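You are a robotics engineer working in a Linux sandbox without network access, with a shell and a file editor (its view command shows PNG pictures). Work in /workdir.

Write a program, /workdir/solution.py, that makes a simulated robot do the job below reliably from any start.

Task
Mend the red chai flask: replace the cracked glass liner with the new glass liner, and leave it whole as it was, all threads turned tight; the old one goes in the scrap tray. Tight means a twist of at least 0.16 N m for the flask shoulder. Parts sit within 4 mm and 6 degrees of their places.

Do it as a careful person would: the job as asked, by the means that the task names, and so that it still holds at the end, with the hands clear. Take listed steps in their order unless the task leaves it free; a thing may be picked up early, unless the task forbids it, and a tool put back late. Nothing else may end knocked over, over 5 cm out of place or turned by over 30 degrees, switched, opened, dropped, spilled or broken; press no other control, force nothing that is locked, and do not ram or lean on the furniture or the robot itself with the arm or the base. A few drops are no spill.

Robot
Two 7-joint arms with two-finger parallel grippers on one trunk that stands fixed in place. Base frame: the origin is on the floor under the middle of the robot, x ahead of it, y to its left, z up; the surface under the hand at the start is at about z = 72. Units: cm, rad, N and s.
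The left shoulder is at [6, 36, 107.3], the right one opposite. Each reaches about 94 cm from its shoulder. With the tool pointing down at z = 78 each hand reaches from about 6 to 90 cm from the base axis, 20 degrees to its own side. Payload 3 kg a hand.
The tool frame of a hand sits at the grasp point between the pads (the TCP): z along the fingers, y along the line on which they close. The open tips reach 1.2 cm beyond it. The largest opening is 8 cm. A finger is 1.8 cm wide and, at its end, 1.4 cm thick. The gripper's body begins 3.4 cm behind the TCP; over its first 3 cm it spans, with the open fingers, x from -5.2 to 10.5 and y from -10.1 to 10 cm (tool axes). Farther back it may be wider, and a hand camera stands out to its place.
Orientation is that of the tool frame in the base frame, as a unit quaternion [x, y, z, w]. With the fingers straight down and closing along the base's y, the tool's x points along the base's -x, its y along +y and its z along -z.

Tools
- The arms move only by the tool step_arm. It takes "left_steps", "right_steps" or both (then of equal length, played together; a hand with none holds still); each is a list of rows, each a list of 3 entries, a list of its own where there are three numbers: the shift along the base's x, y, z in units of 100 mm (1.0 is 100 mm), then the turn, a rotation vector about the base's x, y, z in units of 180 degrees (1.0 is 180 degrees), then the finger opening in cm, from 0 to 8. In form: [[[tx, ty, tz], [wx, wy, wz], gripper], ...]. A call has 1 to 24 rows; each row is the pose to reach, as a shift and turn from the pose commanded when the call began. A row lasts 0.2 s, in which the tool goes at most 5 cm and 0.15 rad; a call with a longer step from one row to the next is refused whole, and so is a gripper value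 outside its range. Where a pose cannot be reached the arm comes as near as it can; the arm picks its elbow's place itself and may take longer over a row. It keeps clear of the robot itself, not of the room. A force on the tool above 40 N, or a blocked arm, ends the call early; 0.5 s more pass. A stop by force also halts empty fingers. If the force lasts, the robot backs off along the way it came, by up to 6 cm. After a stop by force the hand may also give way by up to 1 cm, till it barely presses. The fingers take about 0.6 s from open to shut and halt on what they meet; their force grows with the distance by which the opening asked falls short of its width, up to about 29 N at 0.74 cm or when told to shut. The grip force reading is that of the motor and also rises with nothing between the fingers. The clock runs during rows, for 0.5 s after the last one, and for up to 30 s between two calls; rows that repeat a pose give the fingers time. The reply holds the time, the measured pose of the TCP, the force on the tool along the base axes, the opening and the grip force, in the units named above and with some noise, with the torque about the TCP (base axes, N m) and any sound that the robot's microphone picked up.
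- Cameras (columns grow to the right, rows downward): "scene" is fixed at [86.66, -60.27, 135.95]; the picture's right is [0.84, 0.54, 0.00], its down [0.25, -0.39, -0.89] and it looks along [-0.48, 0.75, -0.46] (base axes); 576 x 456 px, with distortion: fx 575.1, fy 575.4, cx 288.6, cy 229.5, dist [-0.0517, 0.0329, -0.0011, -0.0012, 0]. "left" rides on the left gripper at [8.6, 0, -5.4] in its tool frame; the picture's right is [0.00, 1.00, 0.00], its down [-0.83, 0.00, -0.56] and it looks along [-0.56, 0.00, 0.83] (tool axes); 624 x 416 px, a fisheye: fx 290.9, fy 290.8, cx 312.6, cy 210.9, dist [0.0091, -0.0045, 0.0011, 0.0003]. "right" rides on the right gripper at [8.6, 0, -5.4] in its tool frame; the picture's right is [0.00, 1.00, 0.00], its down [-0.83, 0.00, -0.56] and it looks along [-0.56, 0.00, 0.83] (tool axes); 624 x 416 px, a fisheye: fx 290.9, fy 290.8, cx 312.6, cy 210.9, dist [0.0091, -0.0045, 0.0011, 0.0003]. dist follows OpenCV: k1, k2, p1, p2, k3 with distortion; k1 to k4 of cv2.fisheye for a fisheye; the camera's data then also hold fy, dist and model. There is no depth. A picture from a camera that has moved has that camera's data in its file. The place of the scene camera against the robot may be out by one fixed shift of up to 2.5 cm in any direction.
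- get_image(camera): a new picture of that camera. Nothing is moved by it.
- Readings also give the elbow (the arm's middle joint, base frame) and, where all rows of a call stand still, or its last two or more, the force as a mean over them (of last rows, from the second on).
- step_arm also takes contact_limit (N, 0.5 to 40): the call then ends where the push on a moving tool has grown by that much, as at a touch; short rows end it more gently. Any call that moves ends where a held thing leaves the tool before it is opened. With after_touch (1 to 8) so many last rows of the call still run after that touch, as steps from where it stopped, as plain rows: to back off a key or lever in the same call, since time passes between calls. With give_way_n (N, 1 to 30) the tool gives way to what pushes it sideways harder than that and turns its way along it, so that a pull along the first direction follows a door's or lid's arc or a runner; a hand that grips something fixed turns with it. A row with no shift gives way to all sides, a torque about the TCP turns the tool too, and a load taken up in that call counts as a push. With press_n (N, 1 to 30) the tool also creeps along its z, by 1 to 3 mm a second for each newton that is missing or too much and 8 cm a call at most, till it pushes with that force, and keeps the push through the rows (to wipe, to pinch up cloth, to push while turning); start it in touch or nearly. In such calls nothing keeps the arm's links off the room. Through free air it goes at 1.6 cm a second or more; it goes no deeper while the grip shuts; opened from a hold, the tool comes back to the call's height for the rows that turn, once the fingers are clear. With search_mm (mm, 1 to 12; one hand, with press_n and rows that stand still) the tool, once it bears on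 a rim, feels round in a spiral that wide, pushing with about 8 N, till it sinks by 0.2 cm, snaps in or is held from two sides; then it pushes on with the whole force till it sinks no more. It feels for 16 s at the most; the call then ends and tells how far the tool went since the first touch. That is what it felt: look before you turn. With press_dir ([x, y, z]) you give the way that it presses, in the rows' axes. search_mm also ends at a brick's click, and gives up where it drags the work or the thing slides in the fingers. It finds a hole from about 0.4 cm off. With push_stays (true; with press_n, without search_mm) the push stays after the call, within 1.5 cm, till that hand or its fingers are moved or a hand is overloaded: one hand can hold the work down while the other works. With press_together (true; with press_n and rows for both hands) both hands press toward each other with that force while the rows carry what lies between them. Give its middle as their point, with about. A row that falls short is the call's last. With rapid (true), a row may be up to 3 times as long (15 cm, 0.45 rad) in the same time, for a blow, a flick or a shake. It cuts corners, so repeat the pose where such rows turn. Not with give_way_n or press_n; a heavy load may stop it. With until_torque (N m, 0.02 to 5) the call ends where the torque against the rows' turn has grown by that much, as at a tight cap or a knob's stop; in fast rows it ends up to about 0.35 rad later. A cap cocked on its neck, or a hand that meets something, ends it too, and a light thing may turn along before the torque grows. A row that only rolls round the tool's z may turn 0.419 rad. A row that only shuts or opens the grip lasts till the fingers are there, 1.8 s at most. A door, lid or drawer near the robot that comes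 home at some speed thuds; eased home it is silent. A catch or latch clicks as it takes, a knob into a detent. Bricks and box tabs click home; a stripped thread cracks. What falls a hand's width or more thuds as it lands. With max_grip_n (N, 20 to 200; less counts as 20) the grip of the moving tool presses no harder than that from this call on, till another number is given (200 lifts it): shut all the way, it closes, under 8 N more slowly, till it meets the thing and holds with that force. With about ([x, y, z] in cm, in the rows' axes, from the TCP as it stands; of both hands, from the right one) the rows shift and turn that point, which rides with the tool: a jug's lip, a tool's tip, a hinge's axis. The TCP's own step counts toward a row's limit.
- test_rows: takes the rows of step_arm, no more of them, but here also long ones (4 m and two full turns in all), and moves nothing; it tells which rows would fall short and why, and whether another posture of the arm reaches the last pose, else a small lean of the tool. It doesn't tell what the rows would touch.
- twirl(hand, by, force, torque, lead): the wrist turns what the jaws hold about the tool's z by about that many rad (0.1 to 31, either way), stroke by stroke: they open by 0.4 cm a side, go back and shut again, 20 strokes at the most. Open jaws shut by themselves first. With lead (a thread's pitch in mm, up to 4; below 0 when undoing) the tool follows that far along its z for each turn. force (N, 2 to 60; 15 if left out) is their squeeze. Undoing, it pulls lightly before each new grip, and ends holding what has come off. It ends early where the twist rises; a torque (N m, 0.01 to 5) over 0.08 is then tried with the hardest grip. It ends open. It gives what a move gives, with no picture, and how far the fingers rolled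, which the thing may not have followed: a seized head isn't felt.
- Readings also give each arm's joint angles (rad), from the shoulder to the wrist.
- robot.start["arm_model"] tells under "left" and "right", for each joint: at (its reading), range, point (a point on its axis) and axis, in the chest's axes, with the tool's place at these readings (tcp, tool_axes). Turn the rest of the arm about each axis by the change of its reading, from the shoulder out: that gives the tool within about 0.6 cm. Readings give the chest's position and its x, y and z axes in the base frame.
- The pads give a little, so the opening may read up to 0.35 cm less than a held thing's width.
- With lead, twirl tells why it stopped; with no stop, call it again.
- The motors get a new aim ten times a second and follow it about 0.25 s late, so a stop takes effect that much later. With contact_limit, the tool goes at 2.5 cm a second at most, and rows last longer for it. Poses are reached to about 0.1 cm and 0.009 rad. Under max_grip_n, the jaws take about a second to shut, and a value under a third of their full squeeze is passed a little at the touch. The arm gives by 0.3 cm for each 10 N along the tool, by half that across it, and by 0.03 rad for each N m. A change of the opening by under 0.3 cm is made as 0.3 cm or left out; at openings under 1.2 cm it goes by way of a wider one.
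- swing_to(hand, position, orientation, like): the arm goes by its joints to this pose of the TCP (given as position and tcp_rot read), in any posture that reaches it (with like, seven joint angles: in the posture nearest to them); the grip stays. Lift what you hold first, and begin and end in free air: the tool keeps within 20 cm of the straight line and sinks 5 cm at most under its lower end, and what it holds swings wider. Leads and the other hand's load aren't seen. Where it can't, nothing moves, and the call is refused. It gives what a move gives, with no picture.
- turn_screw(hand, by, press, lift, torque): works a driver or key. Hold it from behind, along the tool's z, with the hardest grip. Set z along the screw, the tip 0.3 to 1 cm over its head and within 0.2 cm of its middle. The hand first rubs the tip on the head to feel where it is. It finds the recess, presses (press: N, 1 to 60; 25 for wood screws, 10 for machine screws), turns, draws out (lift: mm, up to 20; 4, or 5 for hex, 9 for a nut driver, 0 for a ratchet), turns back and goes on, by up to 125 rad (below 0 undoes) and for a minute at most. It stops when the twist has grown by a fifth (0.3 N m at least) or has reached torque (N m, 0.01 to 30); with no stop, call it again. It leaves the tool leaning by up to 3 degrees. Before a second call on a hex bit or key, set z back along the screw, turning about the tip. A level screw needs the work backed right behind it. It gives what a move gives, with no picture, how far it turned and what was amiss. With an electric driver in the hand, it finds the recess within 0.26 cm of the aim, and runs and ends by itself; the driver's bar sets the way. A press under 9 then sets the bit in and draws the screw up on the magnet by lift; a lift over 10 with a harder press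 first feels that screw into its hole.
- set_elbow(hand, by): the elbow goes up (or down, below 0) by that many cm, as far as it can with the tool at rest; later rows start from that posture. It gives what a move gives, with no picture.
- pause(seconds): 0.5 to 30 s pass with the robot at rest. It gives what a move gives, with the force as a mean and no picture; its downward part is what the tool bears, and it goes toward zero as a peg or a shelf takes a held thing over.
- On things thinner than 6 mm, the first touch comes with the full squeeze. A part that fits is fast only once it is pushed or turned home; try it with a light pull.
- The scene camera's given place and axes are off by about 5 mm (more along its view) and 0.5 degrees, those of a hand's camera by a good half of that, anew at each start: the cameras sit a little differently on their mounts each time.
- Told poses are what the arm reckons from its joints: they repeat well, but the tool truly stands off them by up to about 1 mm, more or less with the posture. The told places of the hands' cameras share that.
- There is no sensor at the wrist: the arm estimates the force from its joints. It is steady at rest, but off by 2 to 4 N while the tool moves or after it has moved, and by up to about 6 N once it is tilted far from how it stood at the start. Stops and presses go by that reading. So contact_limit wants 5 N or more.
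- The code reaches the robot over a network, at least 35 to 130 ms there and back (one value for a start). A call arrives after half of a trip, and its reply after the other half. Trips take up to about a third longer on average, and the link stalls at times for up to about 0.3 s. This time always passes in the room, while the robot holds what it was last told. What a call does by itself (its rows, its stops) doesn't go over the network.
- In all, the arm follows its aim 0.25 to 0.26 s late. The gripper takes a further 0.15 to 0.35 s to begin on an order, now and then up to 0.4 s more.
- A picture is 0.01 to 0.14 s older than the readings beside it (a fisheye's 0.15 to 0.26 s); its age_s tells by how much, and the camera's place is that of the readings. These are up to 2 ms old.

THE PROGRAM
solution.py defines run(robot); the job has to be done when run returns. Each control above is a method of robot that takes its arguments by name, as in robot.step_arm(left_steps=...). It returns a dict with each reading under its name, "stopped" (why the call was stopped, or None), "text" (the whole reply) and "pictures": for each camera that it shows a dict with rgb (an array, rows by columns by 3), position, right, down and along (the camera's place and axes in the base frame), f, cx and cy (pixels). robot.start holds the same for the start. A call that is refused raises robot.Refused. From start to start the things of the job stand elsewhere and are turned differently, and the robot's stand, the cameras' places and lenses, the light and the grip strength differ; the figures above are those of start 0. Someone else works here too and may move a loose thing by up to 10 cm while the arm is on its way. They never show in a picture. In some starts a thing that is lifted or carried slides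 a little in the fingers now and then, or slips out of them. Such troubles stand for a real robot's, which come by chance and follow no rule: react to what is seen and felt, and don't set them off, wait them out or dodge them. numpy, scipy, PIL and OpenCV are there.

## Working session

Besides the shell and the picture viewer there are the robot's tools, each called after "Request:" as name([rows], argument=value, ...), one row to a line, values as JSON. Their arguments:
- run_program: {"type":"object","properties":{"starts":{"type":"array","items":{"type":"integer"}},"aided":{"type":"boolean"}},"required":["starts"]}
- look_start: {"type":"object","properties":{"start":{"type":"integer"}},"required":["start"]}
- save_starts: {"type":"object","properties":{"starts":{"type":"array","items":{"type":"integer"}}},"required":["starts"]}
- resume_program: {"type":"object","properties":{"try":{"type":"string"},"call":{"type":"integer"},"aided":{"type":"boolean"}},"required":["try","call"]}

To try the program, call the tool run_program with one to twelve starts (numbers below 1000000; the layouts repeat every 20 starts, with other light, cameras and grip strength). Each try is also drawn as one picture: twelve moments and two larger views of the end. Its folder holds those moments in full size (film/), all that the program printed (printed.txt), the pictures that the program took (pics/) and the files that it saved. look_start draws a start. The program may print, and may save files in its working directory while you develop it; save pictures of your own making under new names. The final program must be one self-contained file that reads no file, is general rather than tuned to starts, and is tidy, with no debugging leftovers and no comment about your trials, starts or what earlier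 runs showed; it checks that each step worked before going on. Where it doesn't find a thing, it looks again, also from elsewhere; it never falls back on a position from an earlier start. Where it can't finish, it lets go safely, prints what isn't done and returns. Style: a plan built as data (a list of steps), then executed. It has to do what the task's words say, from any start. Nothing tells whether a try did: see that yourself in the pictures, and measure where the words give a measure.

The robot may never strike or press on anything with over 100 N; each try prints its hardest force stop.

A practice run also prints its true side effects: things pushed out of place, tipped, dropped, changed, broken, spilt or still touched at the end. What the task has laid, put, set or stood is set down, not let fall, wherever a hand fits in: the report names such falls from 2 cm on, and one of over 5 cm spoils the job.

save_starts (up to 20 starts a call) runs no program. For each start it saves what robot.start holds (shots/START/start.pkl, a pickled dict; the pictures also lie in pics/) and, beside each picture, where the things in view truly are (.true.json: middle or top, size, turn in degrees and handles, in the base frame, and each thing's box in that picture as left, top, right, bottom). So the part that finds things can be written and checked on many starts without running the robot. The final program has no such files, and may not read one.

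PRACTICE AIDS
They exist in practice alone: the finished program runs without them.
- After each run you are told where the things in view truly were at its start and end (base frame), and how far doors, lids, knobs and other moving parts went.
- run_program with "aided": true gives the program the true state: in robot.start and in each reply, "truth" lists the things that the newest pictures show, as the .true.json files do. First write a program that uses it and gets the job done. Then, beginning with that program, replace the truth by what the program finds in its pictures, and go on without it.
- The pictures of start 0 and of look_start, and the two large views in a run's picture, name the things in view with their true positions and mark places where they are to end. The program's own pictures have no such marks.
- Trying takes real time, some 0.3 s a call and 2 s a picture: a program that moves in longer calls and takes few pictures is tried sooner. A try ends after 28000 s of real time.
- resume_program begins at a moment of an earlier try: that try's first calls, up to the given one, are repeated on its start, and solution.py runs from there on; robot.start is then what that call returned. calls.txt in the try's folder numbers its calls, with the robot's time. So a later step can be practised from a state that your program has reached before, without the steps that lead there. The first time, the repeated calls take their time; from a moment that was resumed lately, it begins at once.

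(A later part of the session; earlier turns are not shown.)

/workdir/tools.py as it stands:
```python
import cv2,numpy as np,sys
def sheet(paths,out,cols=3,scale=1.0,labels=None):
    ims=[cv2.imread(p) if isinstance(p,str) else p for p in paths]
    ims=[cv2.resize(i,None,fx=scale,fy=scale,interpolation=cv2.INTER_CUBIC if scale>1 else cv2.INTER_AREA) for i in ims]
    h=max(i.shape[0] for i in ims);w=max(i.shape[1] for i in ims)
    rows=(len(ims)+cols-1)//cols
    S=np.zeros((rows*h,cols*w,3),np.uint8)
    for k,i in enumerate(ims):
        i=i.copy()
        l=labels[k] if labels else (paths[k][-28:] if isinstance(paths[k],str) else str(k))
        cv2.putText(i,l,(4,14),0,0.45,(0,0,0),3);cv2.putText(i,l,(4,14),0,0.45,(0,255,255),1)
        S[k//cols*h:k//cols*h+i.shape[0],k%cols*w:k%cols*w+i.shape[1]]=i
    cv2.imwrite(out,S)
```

```bash
cd /workdir && for r in runs/040_*; do echo "$(basename $r): $(grep "contact_limit': 7" $r/log.txt | awk '{print $3}' | cut -d/ -f2- | sed 's,/put/lower,,' | uniq -c | awk '$1>1{printf "%s x%s  ", $2, $1}')"; done; python3 - <<'EOF'
from tools import sheet
import glob,cv2
ims=[];lab=[]
for d in sorted(glob.glob('runs/040_*')):
    ims.append(cv2.imread(sorted(glob.glob(d+'/film/*'))[-1]));lab.append(d[5:])
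sheet(ims,'tmp/a.png',4,0.62,lab)
EOF
```

```text
040_start72: 
040_start73: screw_on_shoulder x6  
040_start74: 
040_start75: screw_on_shoulder x3  
040_start76: put_on_ring x3  screw_on_shoulder x6  
040_start77: 
040_start78: 
040_start79: 
040_start80: 
040_start81: 
040_start82: 
040_start83: screw_on_shoulder x2  
```

View /workdir/tmp/a.png

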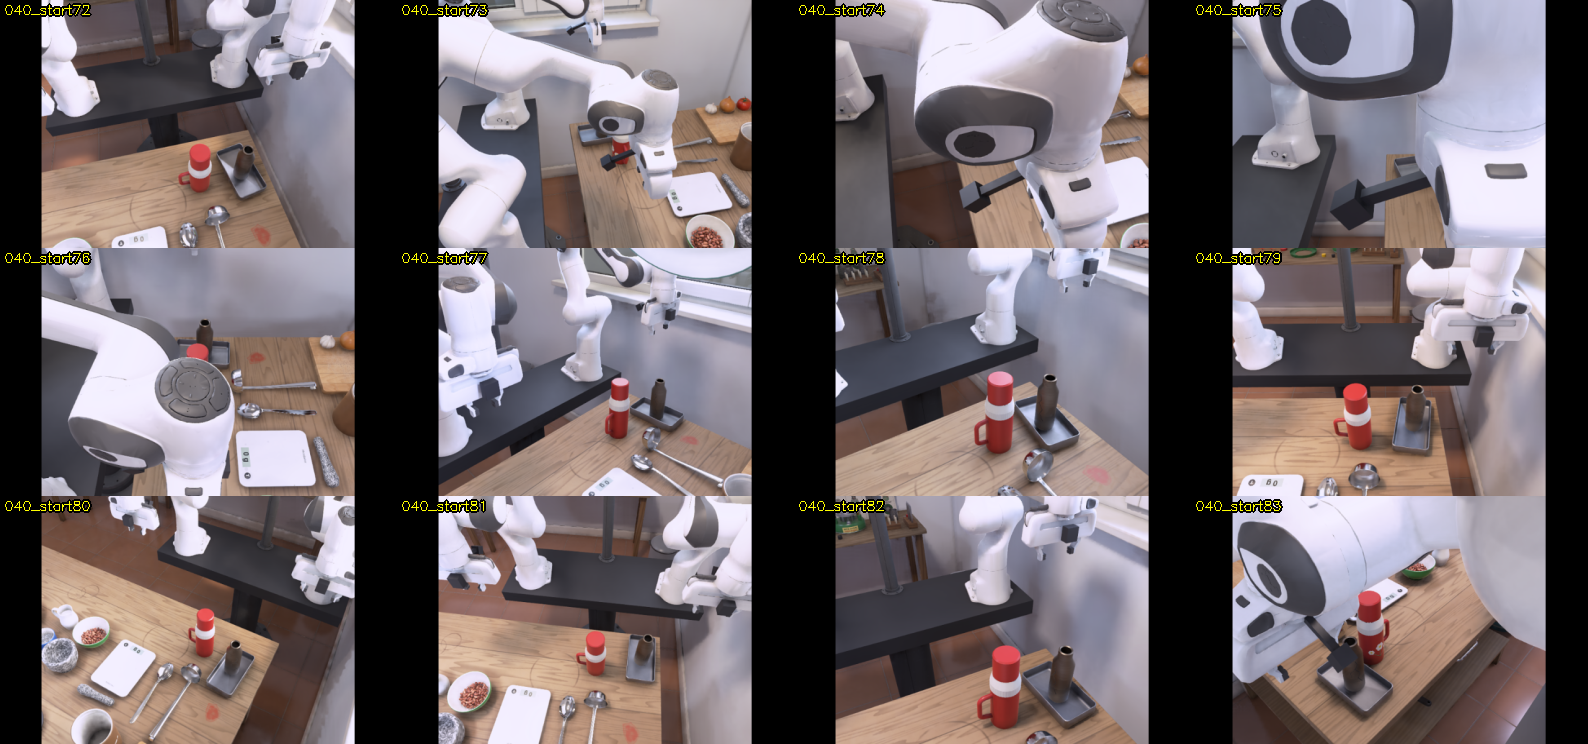

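```bash
cd /workdir && wc -l main.py && sed -n 1,330p main.py
```

```text
998 main.py
"""Mend the chai flask: swap its cracked glass liner for the new one and close it up again.

The right hand steadies the flask by its handle and carries the new liner; the left hand does the rest.
Every part is round, so each is found as a set of circles in the pictures of the hand cameras.
Units are cm, degrees and N. A pose is (x, y, z, yaw, pitch); a part's place is the middle of its top rim.
"""
from contextlib import suppress
from dataclasses import dataclass

import cv2
import numpy as np
from scipy.spatial.transform import Rotation

TABLE = 72.0
OPEN = 8.0
LOOK_HEIGHT = 8.3           # of the grasp point over a part that is being measured
TRAVEL_Z = 98.5             # empty fingers pass over everything at this height
SEARCH_Z = 102.0
TRAY_SIZE = np.array([20.0, 11.0])
TRAY_RIM, TRAY_FLOOR = 3.5, 0.4
HANDLE_REACH, HANDLE_HEIGHT, HANDLE_WIDTH = 6.8, 7.3, 1.15
HOLD_PITCH = 10.0
THREAD_PITCH_MM, THREAD_LENGTH = 4, 0.78
TIGHT_TORQUE = 0.25
FINGERTIP = 1.2              # beyond the grasp point


@dataclass(frozen=True)
class Grip:
    depth: float            # of the grasp point under the part's top rim
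    width: float            # of what lies between the fingers
    squeeze: float          # the opening asked for, which holds firmly without crushing
    opening: float = OPEN   # of the fingers as they come and go
    side: float = 0.0       # of the grasp point off the part's axis, along the closing line

    @property
    def top(self):
        """The middle of the part's top in the tool's axes."""
        return np.array([0.0, -self.side, -self.depth])


@dataclass(frozen=True)
class Part:
    name: str
    height: float           # from its foot to its top rim
    radius: float
    seat: float             # height of its top rim over the table in the whole flask
    rims: tuple             # circular edges: radius, depth under the top, visible arc (0 faces the camera)
    tints: tuple            # colour, inner and outer radius, depth under the top
    grip: Grip = Grip(0.0, 0.0, 0.0)
    knob: float = 0.0       # what stands above the top rim


LINER_RIMS, NECK_GRIP = ((1.35, 0.02, 0, 360), (1.9, 0.05, 0, 360)), Grip(0.8, 3.7, 3.35)
CASING = Part("casing", 14.0, 3.6, 14.0,
              ((3.12, 0.0, -100, 100), (3.42, 0.0, 0, 360)), (("red", 3.1, 3.4, 0.0),))
CUP = Part("cup", 5.9, 3.1, 22.7,
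           ((2.84, 0.0, 0, 360), (3.12, 0.38, -120, 120), (3.12, 6.0, -50, 50)), (("red", 0.0, 1.0, 5.2),),
           Grip(2.4, 6.2, 5.95))
SHOULDER = Part("shoulder", 7.4, 3.7, 20.0,
                ((1.8, 0.0, -110, 110), (2.8, 0.15, 0, 360), (1.25, -1.65, 70, 290)),
                (("red", 0.0, 0.9, -1.2), ("grey", 2.0, 2.6, 0.0)),
                Grip(1.1, 5.5, 5.25), knob=1.9)
RING = Part("seal ring", 1.3, 2.2, 18.2,
            ((1.27, 0.0, 0, 360), (2.22, 0.0, 0, 360), (2.22, 1.3, -60, 60)), (("orange", 1.4, 2.1, 0.0),),
            Grip(-0.15, 4.4, 4.1))
OLD_LINER = Part("cracked liner", 17.2, 2.9, 17.8, LINER_RIMS, (("dark", 0.0, 1.2, 0.0),), NECK_GRIP)
NEW_LINER = Part("new liner", 17.2, 2.9, 17.8, LINER_RIMS,
                 (("steel", 0.0, 1.25, 0.0), ("white", 1.45, 1.8, 0.0), ("glint", 1.45, 1.8, 0.0),
                  ("shade", 0.9, 1.25, 0.0), ("shade", 2.0, 2.3, 0.0)), NECK_GRIP)
WALL_GRIP = Grip(-0.65, 1.1, 0.85, opening=2.0, side=1.66)     # off a neck, the soft ring stays round only in this grip


class Failure(Exception):
    """A step cannot be finished."""


class Dropped(Failure):
    """The held part has left the fingers."""


def heading(angle):
    return np.array([np.cos(np.radians(angle)), np.sin(np.radians(angle))])


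def bearing(offset):
    return np.degrees(np.arctan2(offset[1], offset[0]))


def turned(offsets, angle):
    """Level offsets, turned about the vertical."""
    return offsets[..., :1] * heading(angle) + offsets[..., 1:2] * heading(angle + 90)


def apart(a, b):
    return np.hypot(a[..., 0] - b[0], a[..., 1] - b[1])


def grid(low, high, step, z=0.0):
    x, y = np.meshgrid(np.arange(low[0], high[0] + 1e-6, step), np.arange(low[1], high[1] + 1e-6, step))
    return np.dstack([x, y, np.full_like(x, z)])


# ---------------------------------------------------------------- pictures

def blur(image, sigma):
    return cv2.GaussianBlur(np.asarray(image, np.float32), (0, 0), sigma)


def grow(image, cells):
    return cv2.dilate(image, cv2.getStructuringElement(cv2.MORPH_ELLIPSE, (2 * int(cells) + 1,) * 2))


def correlate(image, kernel):
    return cv2.filter2D(np.ascontiguousarray(image), -1, kernel.astype(np.float32), borderType=cv2.BORDER_CONSTANT)


def edge_field(image, sigma):
    """Cosine and sine of twice the edge normal, about 1 long on an edge whatever its contrast."""
    smooth = blur(image, sigma)
    gx, gy = (cv2.Sobel(smooth, cv2.CV_32F, dx, 1 - dx, scale=1 / 8) for dx in (1, 0))
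    xx, yy, xy = (gx * gx).sum(-1), (gy * gy).sum(-1), (gx * gy).sum(-1)
    return np.dstack([xx - yy, 2 * xy]) / (2 * blur(xx + yy, 3 * sigma) + 2 * (0.04 / sigma) ** 2)[..., None]


def colour_masks(image):
    """Colour classes, judged against the wood of the table so that light and colour cast drop out."""
    red, green, blue = cv2.split(blur(image, 1.0))
    layers = np.dstack([red - green - (green - blue), red - blue, green])
    woody = (layers[..., 1] > 0.12) & (abs(layers[..., 0] - 0.06) < 0.12) & (green > np.log(60))
    wood = np.median(layers[woody], axis=0) if woody.any() else np.array([0.05, 0.35, 4.8], np.float32)
    hue, warmth, light = cv2.split(layers - wood)
    grey = (warmth < -0.2) & (abs(hue) < 0.2)
    return {
        "wood": (abs(hue) < 0.09) & (warmth > -0.17) & (warmth < 0.25) & (light > -0.7) & (light < 0.45),
        "brown": (hue > -0.09) & (hue < 0.6) & (warmth > -0.17) & (warmth < 0.7) & (light > -0.8),
        "red": (hue > 0.5) & (warmth - hue < 0.2),
        "orange": (warmth - hue > 0.8) & (warmth + hue > 0.2),
        "grey": grey,
        "white": grey & (light > 0),
        "steel": grey & (light < 0.4),
        "dark": light < -0.7,
        "glint": blue > blur(blue, 7) + 0.06,
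        "shade": blue < blur(blue, 7) - 0.03,
    }


class View:
    """A picture of a hand camera, with the camera's place corrected by its hand's calibration."""

    def __init__(self, picture, hand):
        self.hand = hand
        self.axes = np.array([picture[key] for key in ("right", "down", "along")], float)
        self.told_place = np.array(picture["position"], float)
        self.focal = np.array([picture["f"], picture["fy"]])
        self.middle = np.array([picture["cx"], picture["cy"]])
        self.bend = [*picture["dist"][::-1], 1]
        self.image = np.log(np.asarray(picture["rgb"], np.float32) + 6)
        self.edges = edge_field(self.image, 0.9)
        self.colours = colour_masks(self.image)

    @property
    def eye(self):
        return self.told_place + self.hand.camera_shift @ self.axes

    def pixels(self, points):
        p = (points - self.eye) @ self.axes.T
        r = np.hypot(p[..., 0], p[..., 1]) + 1e-9
        angle = np.arctan2(r, p[..., 2])
        scale = angle * np.polyval(self.bend, angle * angle) / r
        return p[..., :2] * scale[..., None] * self.focal + self.middle

    def read(self, layer, points):
        """The values of a picture layer where a two-dimensional array of points appears."""
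        uv = self.pixels(points).astype(np.float32)
        return cv2.remap(np.asarray(layer, np.float32), uv[..., 0], uv[..., 1], cv2.INTER_LINEAR)

    def shows(self, colour, points):
        return self.read(self.colours[colour], points)


def rim_support(view, part, poses):
    """How well the part's rims lie on edges, for rows of x, y, z and the lean toward x and y."""
    axis = np.column_stack([poses[:, 3:], np.ones(len(poses))])
    axis /= np.linalg.norm(axis, axis=1, keepdims=True)
    toward = view.eye - poses[:, :3]
    toward -= axis * (toward * axis).sum(1, keepdims=True)
    toward /= np.linalg.norm(toward, axis=1, keepdims=True)
    radius, depth, angle = np.array([(r, d, a) for r, d, first, last in part.rims
                                     for a in np.radians(np.arange(first + 3, last, 6))]).T[..., None]
    outward = np.cos(angle) * toward[:, None] + np.sin(angle) * np.cross(axis, toward)[:, None]
    points = poses[:, None, :3] - depth * axis[:, None] + radius * outward
    du, dv = np.moveaxis(view.pixels(points + 0.05 * np.cross(axis[:, None], outward)) - view.pixels(points), -1, 0)
    edges = view.read(view.edges, points)
    return ((edges[..., 0] * (dv * dv - du * du) - edges[..., 1] * 2 * du * dv) / (du * du + dv * dv + 1e-12)).mean(1)


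def fit(view, part, start, spread):
    """The pose near `start` that the rims support best, and that support. Rows of `spread` span the search."""
    rng = np.random.default_rng(0)
    pose, spread = np.pad(start, (0, 5 - len(start))), np.array(spread, float)
    for count in (1500,) + (240,) * 9:
        trials = pose + rng.standard_normal((count, len(spread))) @ spread
        trials[0] = pose
        best = trials[np.argsort(-rim_support(view, part, trials))[:20]]
        pose = best[0] if count > 240 else best[:8].mean(0)
        spread = (best - pose) / 4
    return pose, rim_support(view, part, pose[None])[0]


def fit_level(view, part, place):
    pose, support = fit(view, part, place, np.eye(5)[:2] * 0.15)
    return pose[:3], support


def fit_height(view, part, place):
    """Like fit_level, but the part's size in the picture tells its height as well."""
    ray = (place - view.eye) / np.linalg.norm(place - view.eye)
    pose, support = fit(view, part, place, np.vstack([np.eye(5)[:2] * 0.12, np.r_[0.6 * ray, 0, 0]]))
    return pose[:3], support


def likeness(view, part, plane):
    """For each point of a level 1 mm grid, how much the picture looks like the part's top being there."""
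    offsets = grid((-4, -4), (4, 4), 0.1)
    distance, angle = apart(offsets, (0, 0)), np.arctan2(offsets[..., 1], offsets[..., 0])
    band = sum(np.exp(-((distance - r) / 0.06) ** 2) for r, depth, _, _ in part.rims if abs(depth) < 0.2)
    cosine, sine = cv2.split(edge_field(view.read(view.image, plane), 1.0))
    score = 0
    for sector in range(5):
        arc = band * ((angle + np.pi) // (0.4 * np.pi) % 5 == sector)
        arc /= arc.sum()
        score += np.sqrt((correlate(cosine, arc * np.cos(2 * angle)) + correlate(sine, arc * np.sin(2 * angle))).clip(0)) / 5
    score = score ** 2
    for colour, inner, outer, depth in part.tints:
        patch = (distance >= inner) & (distance <= outer)
        score *= np.clip(correlate(view.shows(colour, plane - [0, 0, depth]), patch / patch.sum()) / 0.65, 0, 1)
    return score


def locate(view, part, near, reach):
    """The place of the upright part within `reach` of `near` and at its height, or None."""
    plane = grid(near - reach - 4, near + reach + 4, 0.1, near[2])
    score = likeness(view, part, plane) * (apart(plane, near) < reach)
    if score.max() < 0.08:
        return None
    place, support = fit_level(view, part, plane.reshape(-1, 3)[score.argmax()])
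    return place if support > 0.33 else None


def mouth_up(view, cup):
    """Whether the standing cup shows its inside, which is darker than its wall."""
    toward = bearing(view.eye - cup)
    wall = [[cup + [*CUP.radius * heading(toward + angle), -depth] for angle in range(-40, 41, 10)] for depth in (1, 2, 3)]
    face = grid(cup - 1.5, cup + 1.5, 0.25, cup[2])
    return view.read(view.image, face)[..., 0].mean() < view.read(view.image, np.array(wall))[..., 0].mean() - 0.1


def spot_in_views(views, part, near, reach):
    """The rough place on which several views agree, or None."""
    plane = grid(near - reach, near + reach, 0.1, near[2])
    score = blur(sum(grow(np.maximum(likeness(view, part, plane), 0), 4) for view in views), 3)
    return plane.reshape(-1, 3)[score.argmax()] if score.max() > 0.04 * len(views) else None


def find_flask(views):
    """The rough place of the cup, as the top of a red column with a white collar, or None."""
    stripes = (("red", 3), ("red", 7), ("red", 11), ("white", 14.5), ("red", 19), ("red", 21.5))
    score = blur(np.mean([view.shows(colour, CELLS + [0, 0, z]) for view in views for colour, z in stripes], 0), 2)
    return CELLS.reshape(-1, 3)[score.argmax()] + [0, 0, CUP.seat] if score.max() > 0.35 else None


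def find_handle(views, axis):
    """The direction in which the red handle stands off the flask's axis, or None."""
    reach, height = np.array([(4.8, 11.0), (5.6, 11.0), (6.4, 10.6), (7.0, 9.5), (7.0, 8.0), (7.0, 6.5), (7.0, 5.0)]).T
    angles = np.arange(-180.0, 180.0)
    score = np.zeros(len(angles))
    for sideways, weight in ((-1.3, -1), (-0.3, 1), (0, 1), (0.3, 1), (1.3, -1)):
        level = np.array([turned(np.column_stack([reach, np.full_like(reach, sideways)]), a) for a in angles])
        points = np.dstack([level + axis[:2], np.tile(TABLE + height, (len(angles), 1))])
        for view in views:
            eye = view.eye[:2] - axis[:2]
            beside_body = abs(level @ [eye[1], -eye[0]]) > (CASING.radius + 0.4) * apart(level, eye)
            score += weight * (view.shows("red", points) * beside_body).mean(1)
    score = sum(np.roll(score, k) for k in range(-3, 4)) / 7
    return angles[score.argmax()] if score.max() > 0.8 else None


def find_tray(views, near, reach):
    """The middle and the heading of the grey tray, by the outline of its rim, or None."""
    plane = grid(near - reach - 12, near + reach + 12, 0.2, TABLE + TRAY_RIM)
    edges = np.mean([blur(edge_field(view.read(view.image, plane), 1.0), 1.0) for view in views], axis=0)
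    wood = np.mean([view.shows("wood", plane) for view in views], axis=0)
    grey = np.mean([view.shows("steel", plane) for view in views], axis=0)
    offsets = grid((-13, -13), (13, 13), 0.2)
    best, found = 0.07, None
    for angle in range(-90, 90, 3):
        beyond = abs(turned(offsets, -angle)) - TRAY_SIZE / 2
        out = beyond.max(-1)
        rim = (abs(out + 0.1) < 0.25) * np.where(beyond[..., 0] > beyond[..., 1], 1, -1)
        along = heading(2 * angle)
        score = correlate(edges[..., 0] * float(along[0]) + edges[..., 1] * float(along[1]), rim / abs(rim).sum())
        inside, around = (out < -0.4) & (out > -2.5), (out > 0.4) & (out < 1.6)
        score = score.clip(0) * correlate(grey, inside / inside.sum()) * np.sqrt(correlate(wood, around / around.sum()).clip(0))
        score *= apart(plane, near) < reach
        if score.max() > best:
            best, found = score.max(), (plane.reshape(-1, 3)[score.argmax()], angle)
    return found


# ---------------------------------------------------------------- the table

CELL = 0.5
CELLS = grid((10, -70), (105, 60), CELL, TABLE)


def at_cells(layer, points):
    index = np.rint((points[..., :2] - CELLS[0, 0, :2]) / CELL).astype(int)
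    return layer[index[..., 1].clip(0, len(layer) - 1), index[..., 0].clip(0, layer.shape[1] - 1)]


def box_cells(middle, angle, size):
    return (abs(turned(CELLS[..., :2] - middle[:2], -angle)) < np.array(size) / 2).all(-1)


def map_table(views, movable):
    """The table top and the clutter on it; the cells under the `movable` things count as bare."""
    def votes(colour, height):
        return sum(view.shows(colour, CELLS + [0, 0, height]) for view in views)
```

```bash
cd /workdir && sed -n 330,680p main.py
```

```text
    bare = ((votes("wood", 0) > 2.5) | movable).astype(np.uint8)
    outlines, _ = cv2.findContours(cv2.morphologyEx(bare, cv2.MORPH_OPEN, np.ones((5, 5))),
                                   cv2.RETR_EXTERNAL, cv2.CHAIN_APPROX_SIMPLE)
    top = cv2.fillConvexPoly(np.zeros_like(bare), cv2.convexHull(max(outlines, key=cv2.contourArea)), 1)
    inland = cv2.distanceTransform(top, cv2.DIST_L2, 5) * CELL
    clutter = ((votes("brown", 0) < 2.5) & (inland > 2)) | ((votes("brown", 6) < 1.5) & (inland > 6))
    return inland > 0, clutter & ~movable


def hand_outline(hand, places, yaws, load):
    """The underside of the hand and its load at these places: pairs of points and height over the grasp point."""
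    def patch(low, high):
        return grid(low, high, 1.0).reshape(-1, 3)[:, :2]

    def disc(radius):
        points = patch((-radius, -radius), (radius, radius))
        return np.vstack([points[apart(points, (0, 0)) < radius], [radius * heading(a) for a in range(0, 360, 20)]])

    def placed(offsets):
        return places[:, None] + np.einsum("nk,kim->mni", offsets, [heading(yaws), heading(yaws + 90)])

    back = hand.shoulder - places
    wrists = places + 9 * back / np.linalg.norm(back, axis=1, keepdims=True)
    outline = [(placed(patch((-10.5, -10), (5.5, 10))), 3.4), (placed(patch((-1, -6.5), (1, 6.5))), -1.2),
               (wrists[:, None] + disc(6), 14.0)]
    if load:
        outline.append((places[:, None] + disc(load.radius + hand.held_by.side), -FINGERTIP + 0.5 - load.height))
    return outline


def lowest_pass(heights, outline, gap):
    """The lowest height of the grasp point at which the outline keeps `gap` sideways from all that stands there."""
    tops = np.where(heights > 0, heights + 1.0, -10).astype(np.float32)
    tops = grow(tops, gap / CELL)
    return TABLE + np.max([at_cells(tops, points).max(1) - level for points, level in outline], axis=0)


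def elbow_room(heights, outline, z):
    """The widest gap, up to 4 cm, that the outline keeps from everything with the grasp point at height z."""
    return sum(0.5 * (lowest_pass(heights, outline, gap) <= z) for gap in np.arange(0.5, 4.1, 0.5))


# ---------------------------------------------------------------- the hands

def attitude(yaw, pitch):
    """The fingers point `pitch` below level; when they point down at yaw 0, the camera is on the robot's side."""
    out, (c, s) = heading(yaw), heading(pitch)
    x, z = np.array([*(-out * s), c]), np.array([*(-out * c), -s])
    return Rotation.from_matrix(np.column_stack([x, np.cross(z, x), z]))


class Hand:
    def __init__(self, robot, readings, side):
        self.robot, self.readings, self.side = robot, readings, side
        self.sign = 1 if side == "left" else -1
        self.shoulder = np.array([6.0, 36.0 * self.sign])
        self.yaws = self.sign * np.arange(-180.0, 46.0, 15.0)
        self.opening = OPEN
        self.camera_shift = np.zeros(3)
        self.load = self.held_by = self.first_seen = None
        self.heard = ""

    @property
    def position(self):
        return np.array(self.readings[f"{self.side}_position"], float)

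    @property
    def rotation(self):
        return Rotation.from_quat(self.readings[f"{self.side}_tcp_rot"])

    @property
    def width(self):
        return self.readings[f"{self.side}_gripper_width"]

    @property
    def pose(self):
        x, y, z = self.rotation.as_matrix().T
        joints = np.degrees(self.readings[f"{self.side}_joint angles"])
        wound = self.sign * (joints[6] - joints[0] - joints[2])
        yaw = wound + (np.degrees(np.arctan2(-y[0], y[1])) - wound + 180) % 360 - 180
        return np.array([*self.position, yaw, np.degrees(np.arctan2(-z[2], x[2]))])

    def call(self, control, **arguments):
        """Use a control and return why it stopped early, or an empty string."""
        reply = getattr(self.robot, control)(**arguments)
        self.readings.update(reply)
        self.heard += reply.get("heard", "")
        stopped = reply["stopped"] or ""
        if self.load and "left the tool" in stopped:
            raise Dropped(f"the {self.load.name} slipped out of the fingers")
        return stopped

    def follow(self, path, step=3.5, touch=None):
        """Go through the poses of `path`, by at most `step` a row. False if a touch of `touch` N or a block ended it."""
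        path = np.vstack([self.pose, path])
        legs = np.diff(path, axis=0)
        marks = np.r_[0, np.cumsum(np.maximum(np.linalg.norm(legs[:, :3], axis=1) / step,
                                              np.linalg.norm(legs[:, 3:], axis=1) / 7.0) + 1e-6)]
        paces = np.ones(int(marks[-1]) + 2)
        paces[[0, -1]] = 0.5
        poses = np.column_stack([np.interp(np.cumsum(paces) / paces.sum() * marks[-1], marks, c) for c in path.T])
        for first in range(0, len(poses), 24):
            rows = [[list((pose[:3] - self.position) / 10),
                     list((attitude(*pose[3:]) * self.rotation.inv()).as_rotvec() / np.pi), self.opening]
                    for pose in poses[first:first + 24]]
            if self.call("step_arm", **{f"{self.side}_steps": rows}, **({"contact_limit": touch} if touch else {})):
                return False
        return True

    def move(self, pose, step=3.5, touch=None):
        return self.follow([np.r_[pose, self.pose[len(pose):]]], step, touch)

    def move_z(self, z, step=3.5, touch=None):
        return self.move([*self.position[:2], z], step, touch)

    def travel(self, place, yaw):
        """Take the empty hand, pointing down, over everything to a place."""
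        goal, start = np.array([*place, yaw, 90.0]), self.pose
        path = [goal]
        if apart(start, goal) > 2 or abs(start[3] - yaw) > 10:
            path = [np.r_[end[:2], max(end[2], TRAVEL_Z), end[3:]] for end in (start, goal)] + path
        for pose in path:
            if np.abs((pose - self.pose) / [1, 1, 1, 10, 10]).max() > 0.25 and not self.follow([pose]):
                break
        if np.linalg.norm(self.position - place) > 1:
            raise Failure(f"the {self.side} hand cannot get to {np.round(place, 1)}")

    def rest(self):
        self.travel([44, 36 * self.sign, 108], 0)

    def grip(self, *openings):
        self.opening = openings[-1]
        self.call("step_arm", **{f"{self.side}_steps": [[[0, 0, 0], [0, 0, 0], w] for w in (*openings, self.opening)]})

    def release(self, opening=OPEN):
        self.load = None
        if self.width < opening - 0.3:
            self.grip(opening)

    @property
    def gripping(self):
        return self.readings[f"{self.side}_grip_force"] > 4 and self.width > 0.5

    def twirl(self, **arguments):
        self.opening = OPEN
        return self.call("twirl", hand=self.side, **arguments)

    def look(self):
        return View(self.robot.get_image(camera=self.side)["pictures"][self.side], self)

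    def see_load(self):
        """The load's top and axis in the tool's axes, as the camera shows them, or None."""
        view, up = self.look(), self.rotation.apply([0, 0, -1])
        start = np.r_[self.position + self.rotation.apply(self.held_by.top), up[:2] / up[2]]
        best, support = None, 0.3
        for lean, margin in ((0.0, 0.05), (0.04, 0.15)):
            for slide in np.arange(0, self.held_by.depth + FINGERTIP, 0.6):
                pose, fitted = fit(view, self.load, start - np.r_[slide * up, 0, 0], np.diag([0.2, 0.2, 0.3, lean, lean]))
                if fitted > support + margin:
                    best, support = pose, fitted
        if best is None:
            return None
        return self.rotation.inv().apply([best[:3] - self.position, np.r_[best[3:], 1] / np.hypot(np.hypot(*best[3:]), 1)])

    def pose_for(self, place, yaw):
        """The pose of the hand that stands its load upright at `place`, allowing for any slide in the fingers."""
        if not self.gripping:
            raise Dropped(f"the {self.load.name} is no longer in the fingers")
        top, pitch, seen = self.held_by.top, 90.0, self.see_load()
        if seen is not None and self.first_seen is not None:
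            slide, lean = seen - self.first_seen
            if np.linalg.norm(slide) > 0.3 or abs(lean[0]) > 0.03:
                top, pitch = top + slide * [1, 0, 1], np.degrees(np.arccos(lean[0]))
        return np.r_[place - attitude(yaw, pitch).apply(top), yaw, pitch]


# ---------------------------------------------------------------- the job

class Job:
    def __init__(self, robot):
        readings = dict(robot.start)
        self.left, self.right = Hand(robot, readings, "left"), Hand(robot, readings, "right")
        self.stack = [CASING, OLD_LINER, RING, SHOULDER, CUP]       # what is in the flask, from the bottom up
        self.loose = {}                                             # the places of the other parts
        self.axis = self.handle = self.tray = self.table = self.clutter = None
        self.held = False

    # What stands where.

    def seat_of(self, part):
        return np.r_[self.axis, TABLE + part.seat]

    def place_of(self, part):
        return self.loose[part] if part in self.loose else self.seat_of(part)

    def on_axis(self, place):
        return apart(place, self.axis) < 2

    def loaded_hand(self):
        return next((hand for hand in (self.left, self.right) if hand.load), None)

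    def handle_cells(self, start, end, width):
        return box_cells(self.axis + (start + end) / 2 * heading(self.handle), self.handle, (end - start, width))

    def corridor(self):
        """The cells that the right hand needs to hold the handle."""
        return self.handle_cells(0, 10, 9) | self.handle_cells(9.5, 41, 21)

    def heights(self, without=None):
        """The height of what stands on each cell of the table."""
        layers = [12.0 * self.clutter, TRAY_RIM * box_cells(*self.tray, TRAY_SIZE), 12.0 * self.handle_cells(0, 8, 2),
                  19.0 * self.held * self.handle_cells(10, 41, 21)]
        for part in [*self.stack, *self.loose]:
            if part is not without:
                place = self.place_of(part)
                layers.append((place[2] + part.knob - TABLE) * (apart(CELLS, place) < part.radius + 0.3))
        return np.max(layers, axis=0)

    def yaw_at(self, hand, part, place, grip):
        """The turn of the hand that leaves it the most room at this place."""
        if self.held and self.on_axis(place):
            return self.handle + 90
        places = place[:2] + grip.side * heading(hand.yaws + 90).T
        heights = self.heights(without=part) * (apart(CELLS, place) > 4.2)
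        room = elbow_room(heights, hand_outline(hand, places, hand.yaws, None), place[2] - grip.depth)
        return hand.yaws[np.argmax(np.minimum(room, 3) - abs(hand.yaws) / 200)]

    def parking(self, hand, part, aside=0):
        """A free place on the table for the part, at least `aside` from the flask toward the hand's own side."""
        heights = np.maximum(self.heights(without=part), 18.0 * (apart(CELLS, self.tray[0]) < OLD_LINER.radius))
        free = self.table & (heights == 0) & ~self.corridor()
        space = cv2.distanceTransform(free.astype(np.uint8), cv2.DIST_L2, 5) * CELL - part.radius
        reach = apart(CELLS, hand.shoulder)
        fits = (space > 1) & (reach > 30) & (reach < 76) & (hand.sign * (CELLS[..., 1] - self.axis[1]) > aside)
        spots = CELLS[::3, ::3][fits[::3, ::3]]
        if not len(spots):
            raise Failure(f"there is no room on the table for the {part.name}")
        places, yaws = np.repeat(spots, len(hand.yaws), axis=0), np.tile(hand.yaws, len(spots))
        room = elbow_room(heights, hand_outline(hand, places[:, :2], yaws, None), TABLE + part.height - part.grip.depth)
        inland = cv2.distanceTransform((self.table & (reach < 84)).astype(np.uint8), cv2.DIST_L2, 5) * CELL
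        merit = (np.minimum(room, 3) + np.minimum(at_cells(space, places), 3) / 2 + np.minimum(at_cells(inland, places), 16) / 4
                 - apart(places, hand.position) / 30 - abs(yaws) / 200)
        if room.max() < 1:
            raise Failure(f"there is no room for the hand to set the {part.name} down")
        return places[np.argmax(merit - 100 * (room < 1))] + [0, 0, part.height]

    # Finding things.

    def survey(self):
        for shift in ((0, 0, 0), (6, 5, 4)):
            with suppress(Failure):
                return self.look_around(shift)
        self.look_around((-2, -5, -2))

    def look_around(self, shift):
        """Look at the table from both sides, and calibrate both hand cameras on the cup."""
        far = []
        for hand in (self.left, self.right):
            for place, yaw in (((36, 22, 110), 0), ((52, 25, 110), -90)):
                hand.travel(np.add(place, shift) * [1, hand.sign, 1], yaw * hand.sign)
                far.append(hand.look())
            hand.rest()
        cup = find_flask(far)
        if cup is None:
            raise Failure("the flask is not in sight")
        self.axis = cup[:2]
        close = self.calibrate(self.right) + self.calibrate(self.left)
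        self.handle = find_handle(close[-3:], self.axis)
        self.tray = find_tray(far + close, cup, 35)
        liner = spot_in_views(far, NEW_LINER, np.r_[self.axis, TABLE + NEW_LINER.height], 45)
        if self.handle is None or self.tray is None or liner is None:
            raise Failure("the flask's handle, the new liner and the tray are not all in sight")
        self.loose[NEW_LINER] = liner
        movable = (box_cells(*self.tray, TRAY_SIZE + 4) | self.handle_cells(0, 10, 7)
                   | (apart(CELLS, self.axis) < 6) | (apart(CELLS, liner) < 5))
        self.table, self.clutter = map_table(far + close, movable)

    def calibrate(self, hand):
        """Find the shift of the hand's camera that makes the cup stand in one place from three sides."""
        for _ in range(4):
            hand.camera_shift = np.zeros(3)
            views, rows, seen = [], [], []
            for yaw in hand.sign * np.array([45, -45, -135]):
                place = self.place_of(CUP)
                hand.travel(place + [0, 0, LOOK_HEIGHT], yaw)
                view = hand.look()
                place = locate(view, CUP, place, 12)
                if place is not None:
                    self.axis = place[:2]
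                    views.append(view)
                    rows.append(np.column_stack([np.eye(3)[:, :2], -view.axes.T]))
                    seen.append(fit_height(view, CUP, place)[0] - [0, 0, place[2]])
            if len(views) == 3:
                answer = np.linalg.lstsq(np.vstack(rows), np.hstack(seen), rcond=None)[0]
                if abs(np.vstack(rows) @ answer - np.hstack(seen)).max() < 0.3:
                    self.axis, hand.camera_shift = answer[:2], answer[2:]
                    hand.rest()
                    return views
        hand.rest()
        raise Failure(f"the {hand.side} camera does not see the cup steadily")

    def sight(self, hand, part, grip=None):
        """Measure the part from right above it, following it if it has been moved; leaves the hand there."""
        place, misses = self.place_of(part), 0
        for _ in range(10):
            yaw = self.yaw_at(hand, part, place, grip or part.grip)
            over = place + [0, 0, LOOK_HEIGHT]
            if misses:
                over = np.r_[place[:2] + 3 * heading(120 * misses), max(over[2], TRAVEL_Z) + misses]
            hand.travel(over, yaw - hand.sign * 50 * (misses % 3))
            seen = locate(hand.look(), part, place, 3 if self.held and part in self.stack else 13)
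            if seen is None:
                misses += 1
                if misses > 5:
                    break
                continue
            if part in self.loose:
                self.loose[part] = seen
            else:
                self.axis = seen[:2]
            if not misses and apart(seen, place) < 1:
                return seen
            place, misses = seen, 0
        raise Failure(f"the {part.name} is not in sight")

    # Handling parts.

    def grasp(self, hand, part, grip=None):
        grip = grip or part.grip
        for _ in range(5):
            hand.release()
            place = self.sight(hand, part, grip)
            hand.move(place + [0, 0, part.knob + 3], step=2)
            seen, support = fit_level(hand.look(), part, place)
            if support > 0.37 and apart(seen, place) < 0.5:
                goal = place - hand.rotation.apply(grip.top)
                hand.opening = grip.opening
                hand.move([*goal[:2], place[2] + part.knob + 2.5], step=0.5)
                hand.move(goal + [0, 0, 1.0], step=0.5, touch=9)
                hand.move(goal, step=0.1, touch=6)
                if abs(hand.position[2] - goal[2]) < 0.25:
                    hand.grip(*(grip.squeeze + np.array([1.05, 0.7, 0.35, 0])))
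                    if hand.gripping and hand.width < grip.width + 0.35:
                        hand.held_by = grip
                        return
                    hand.release(grip.opening)
            hand.move_z(place[2] + part.knob + 3, step=0.5)
        raise Failure(f"the {part.name} cannot be gripped")

    def take(self, hand, part):
```

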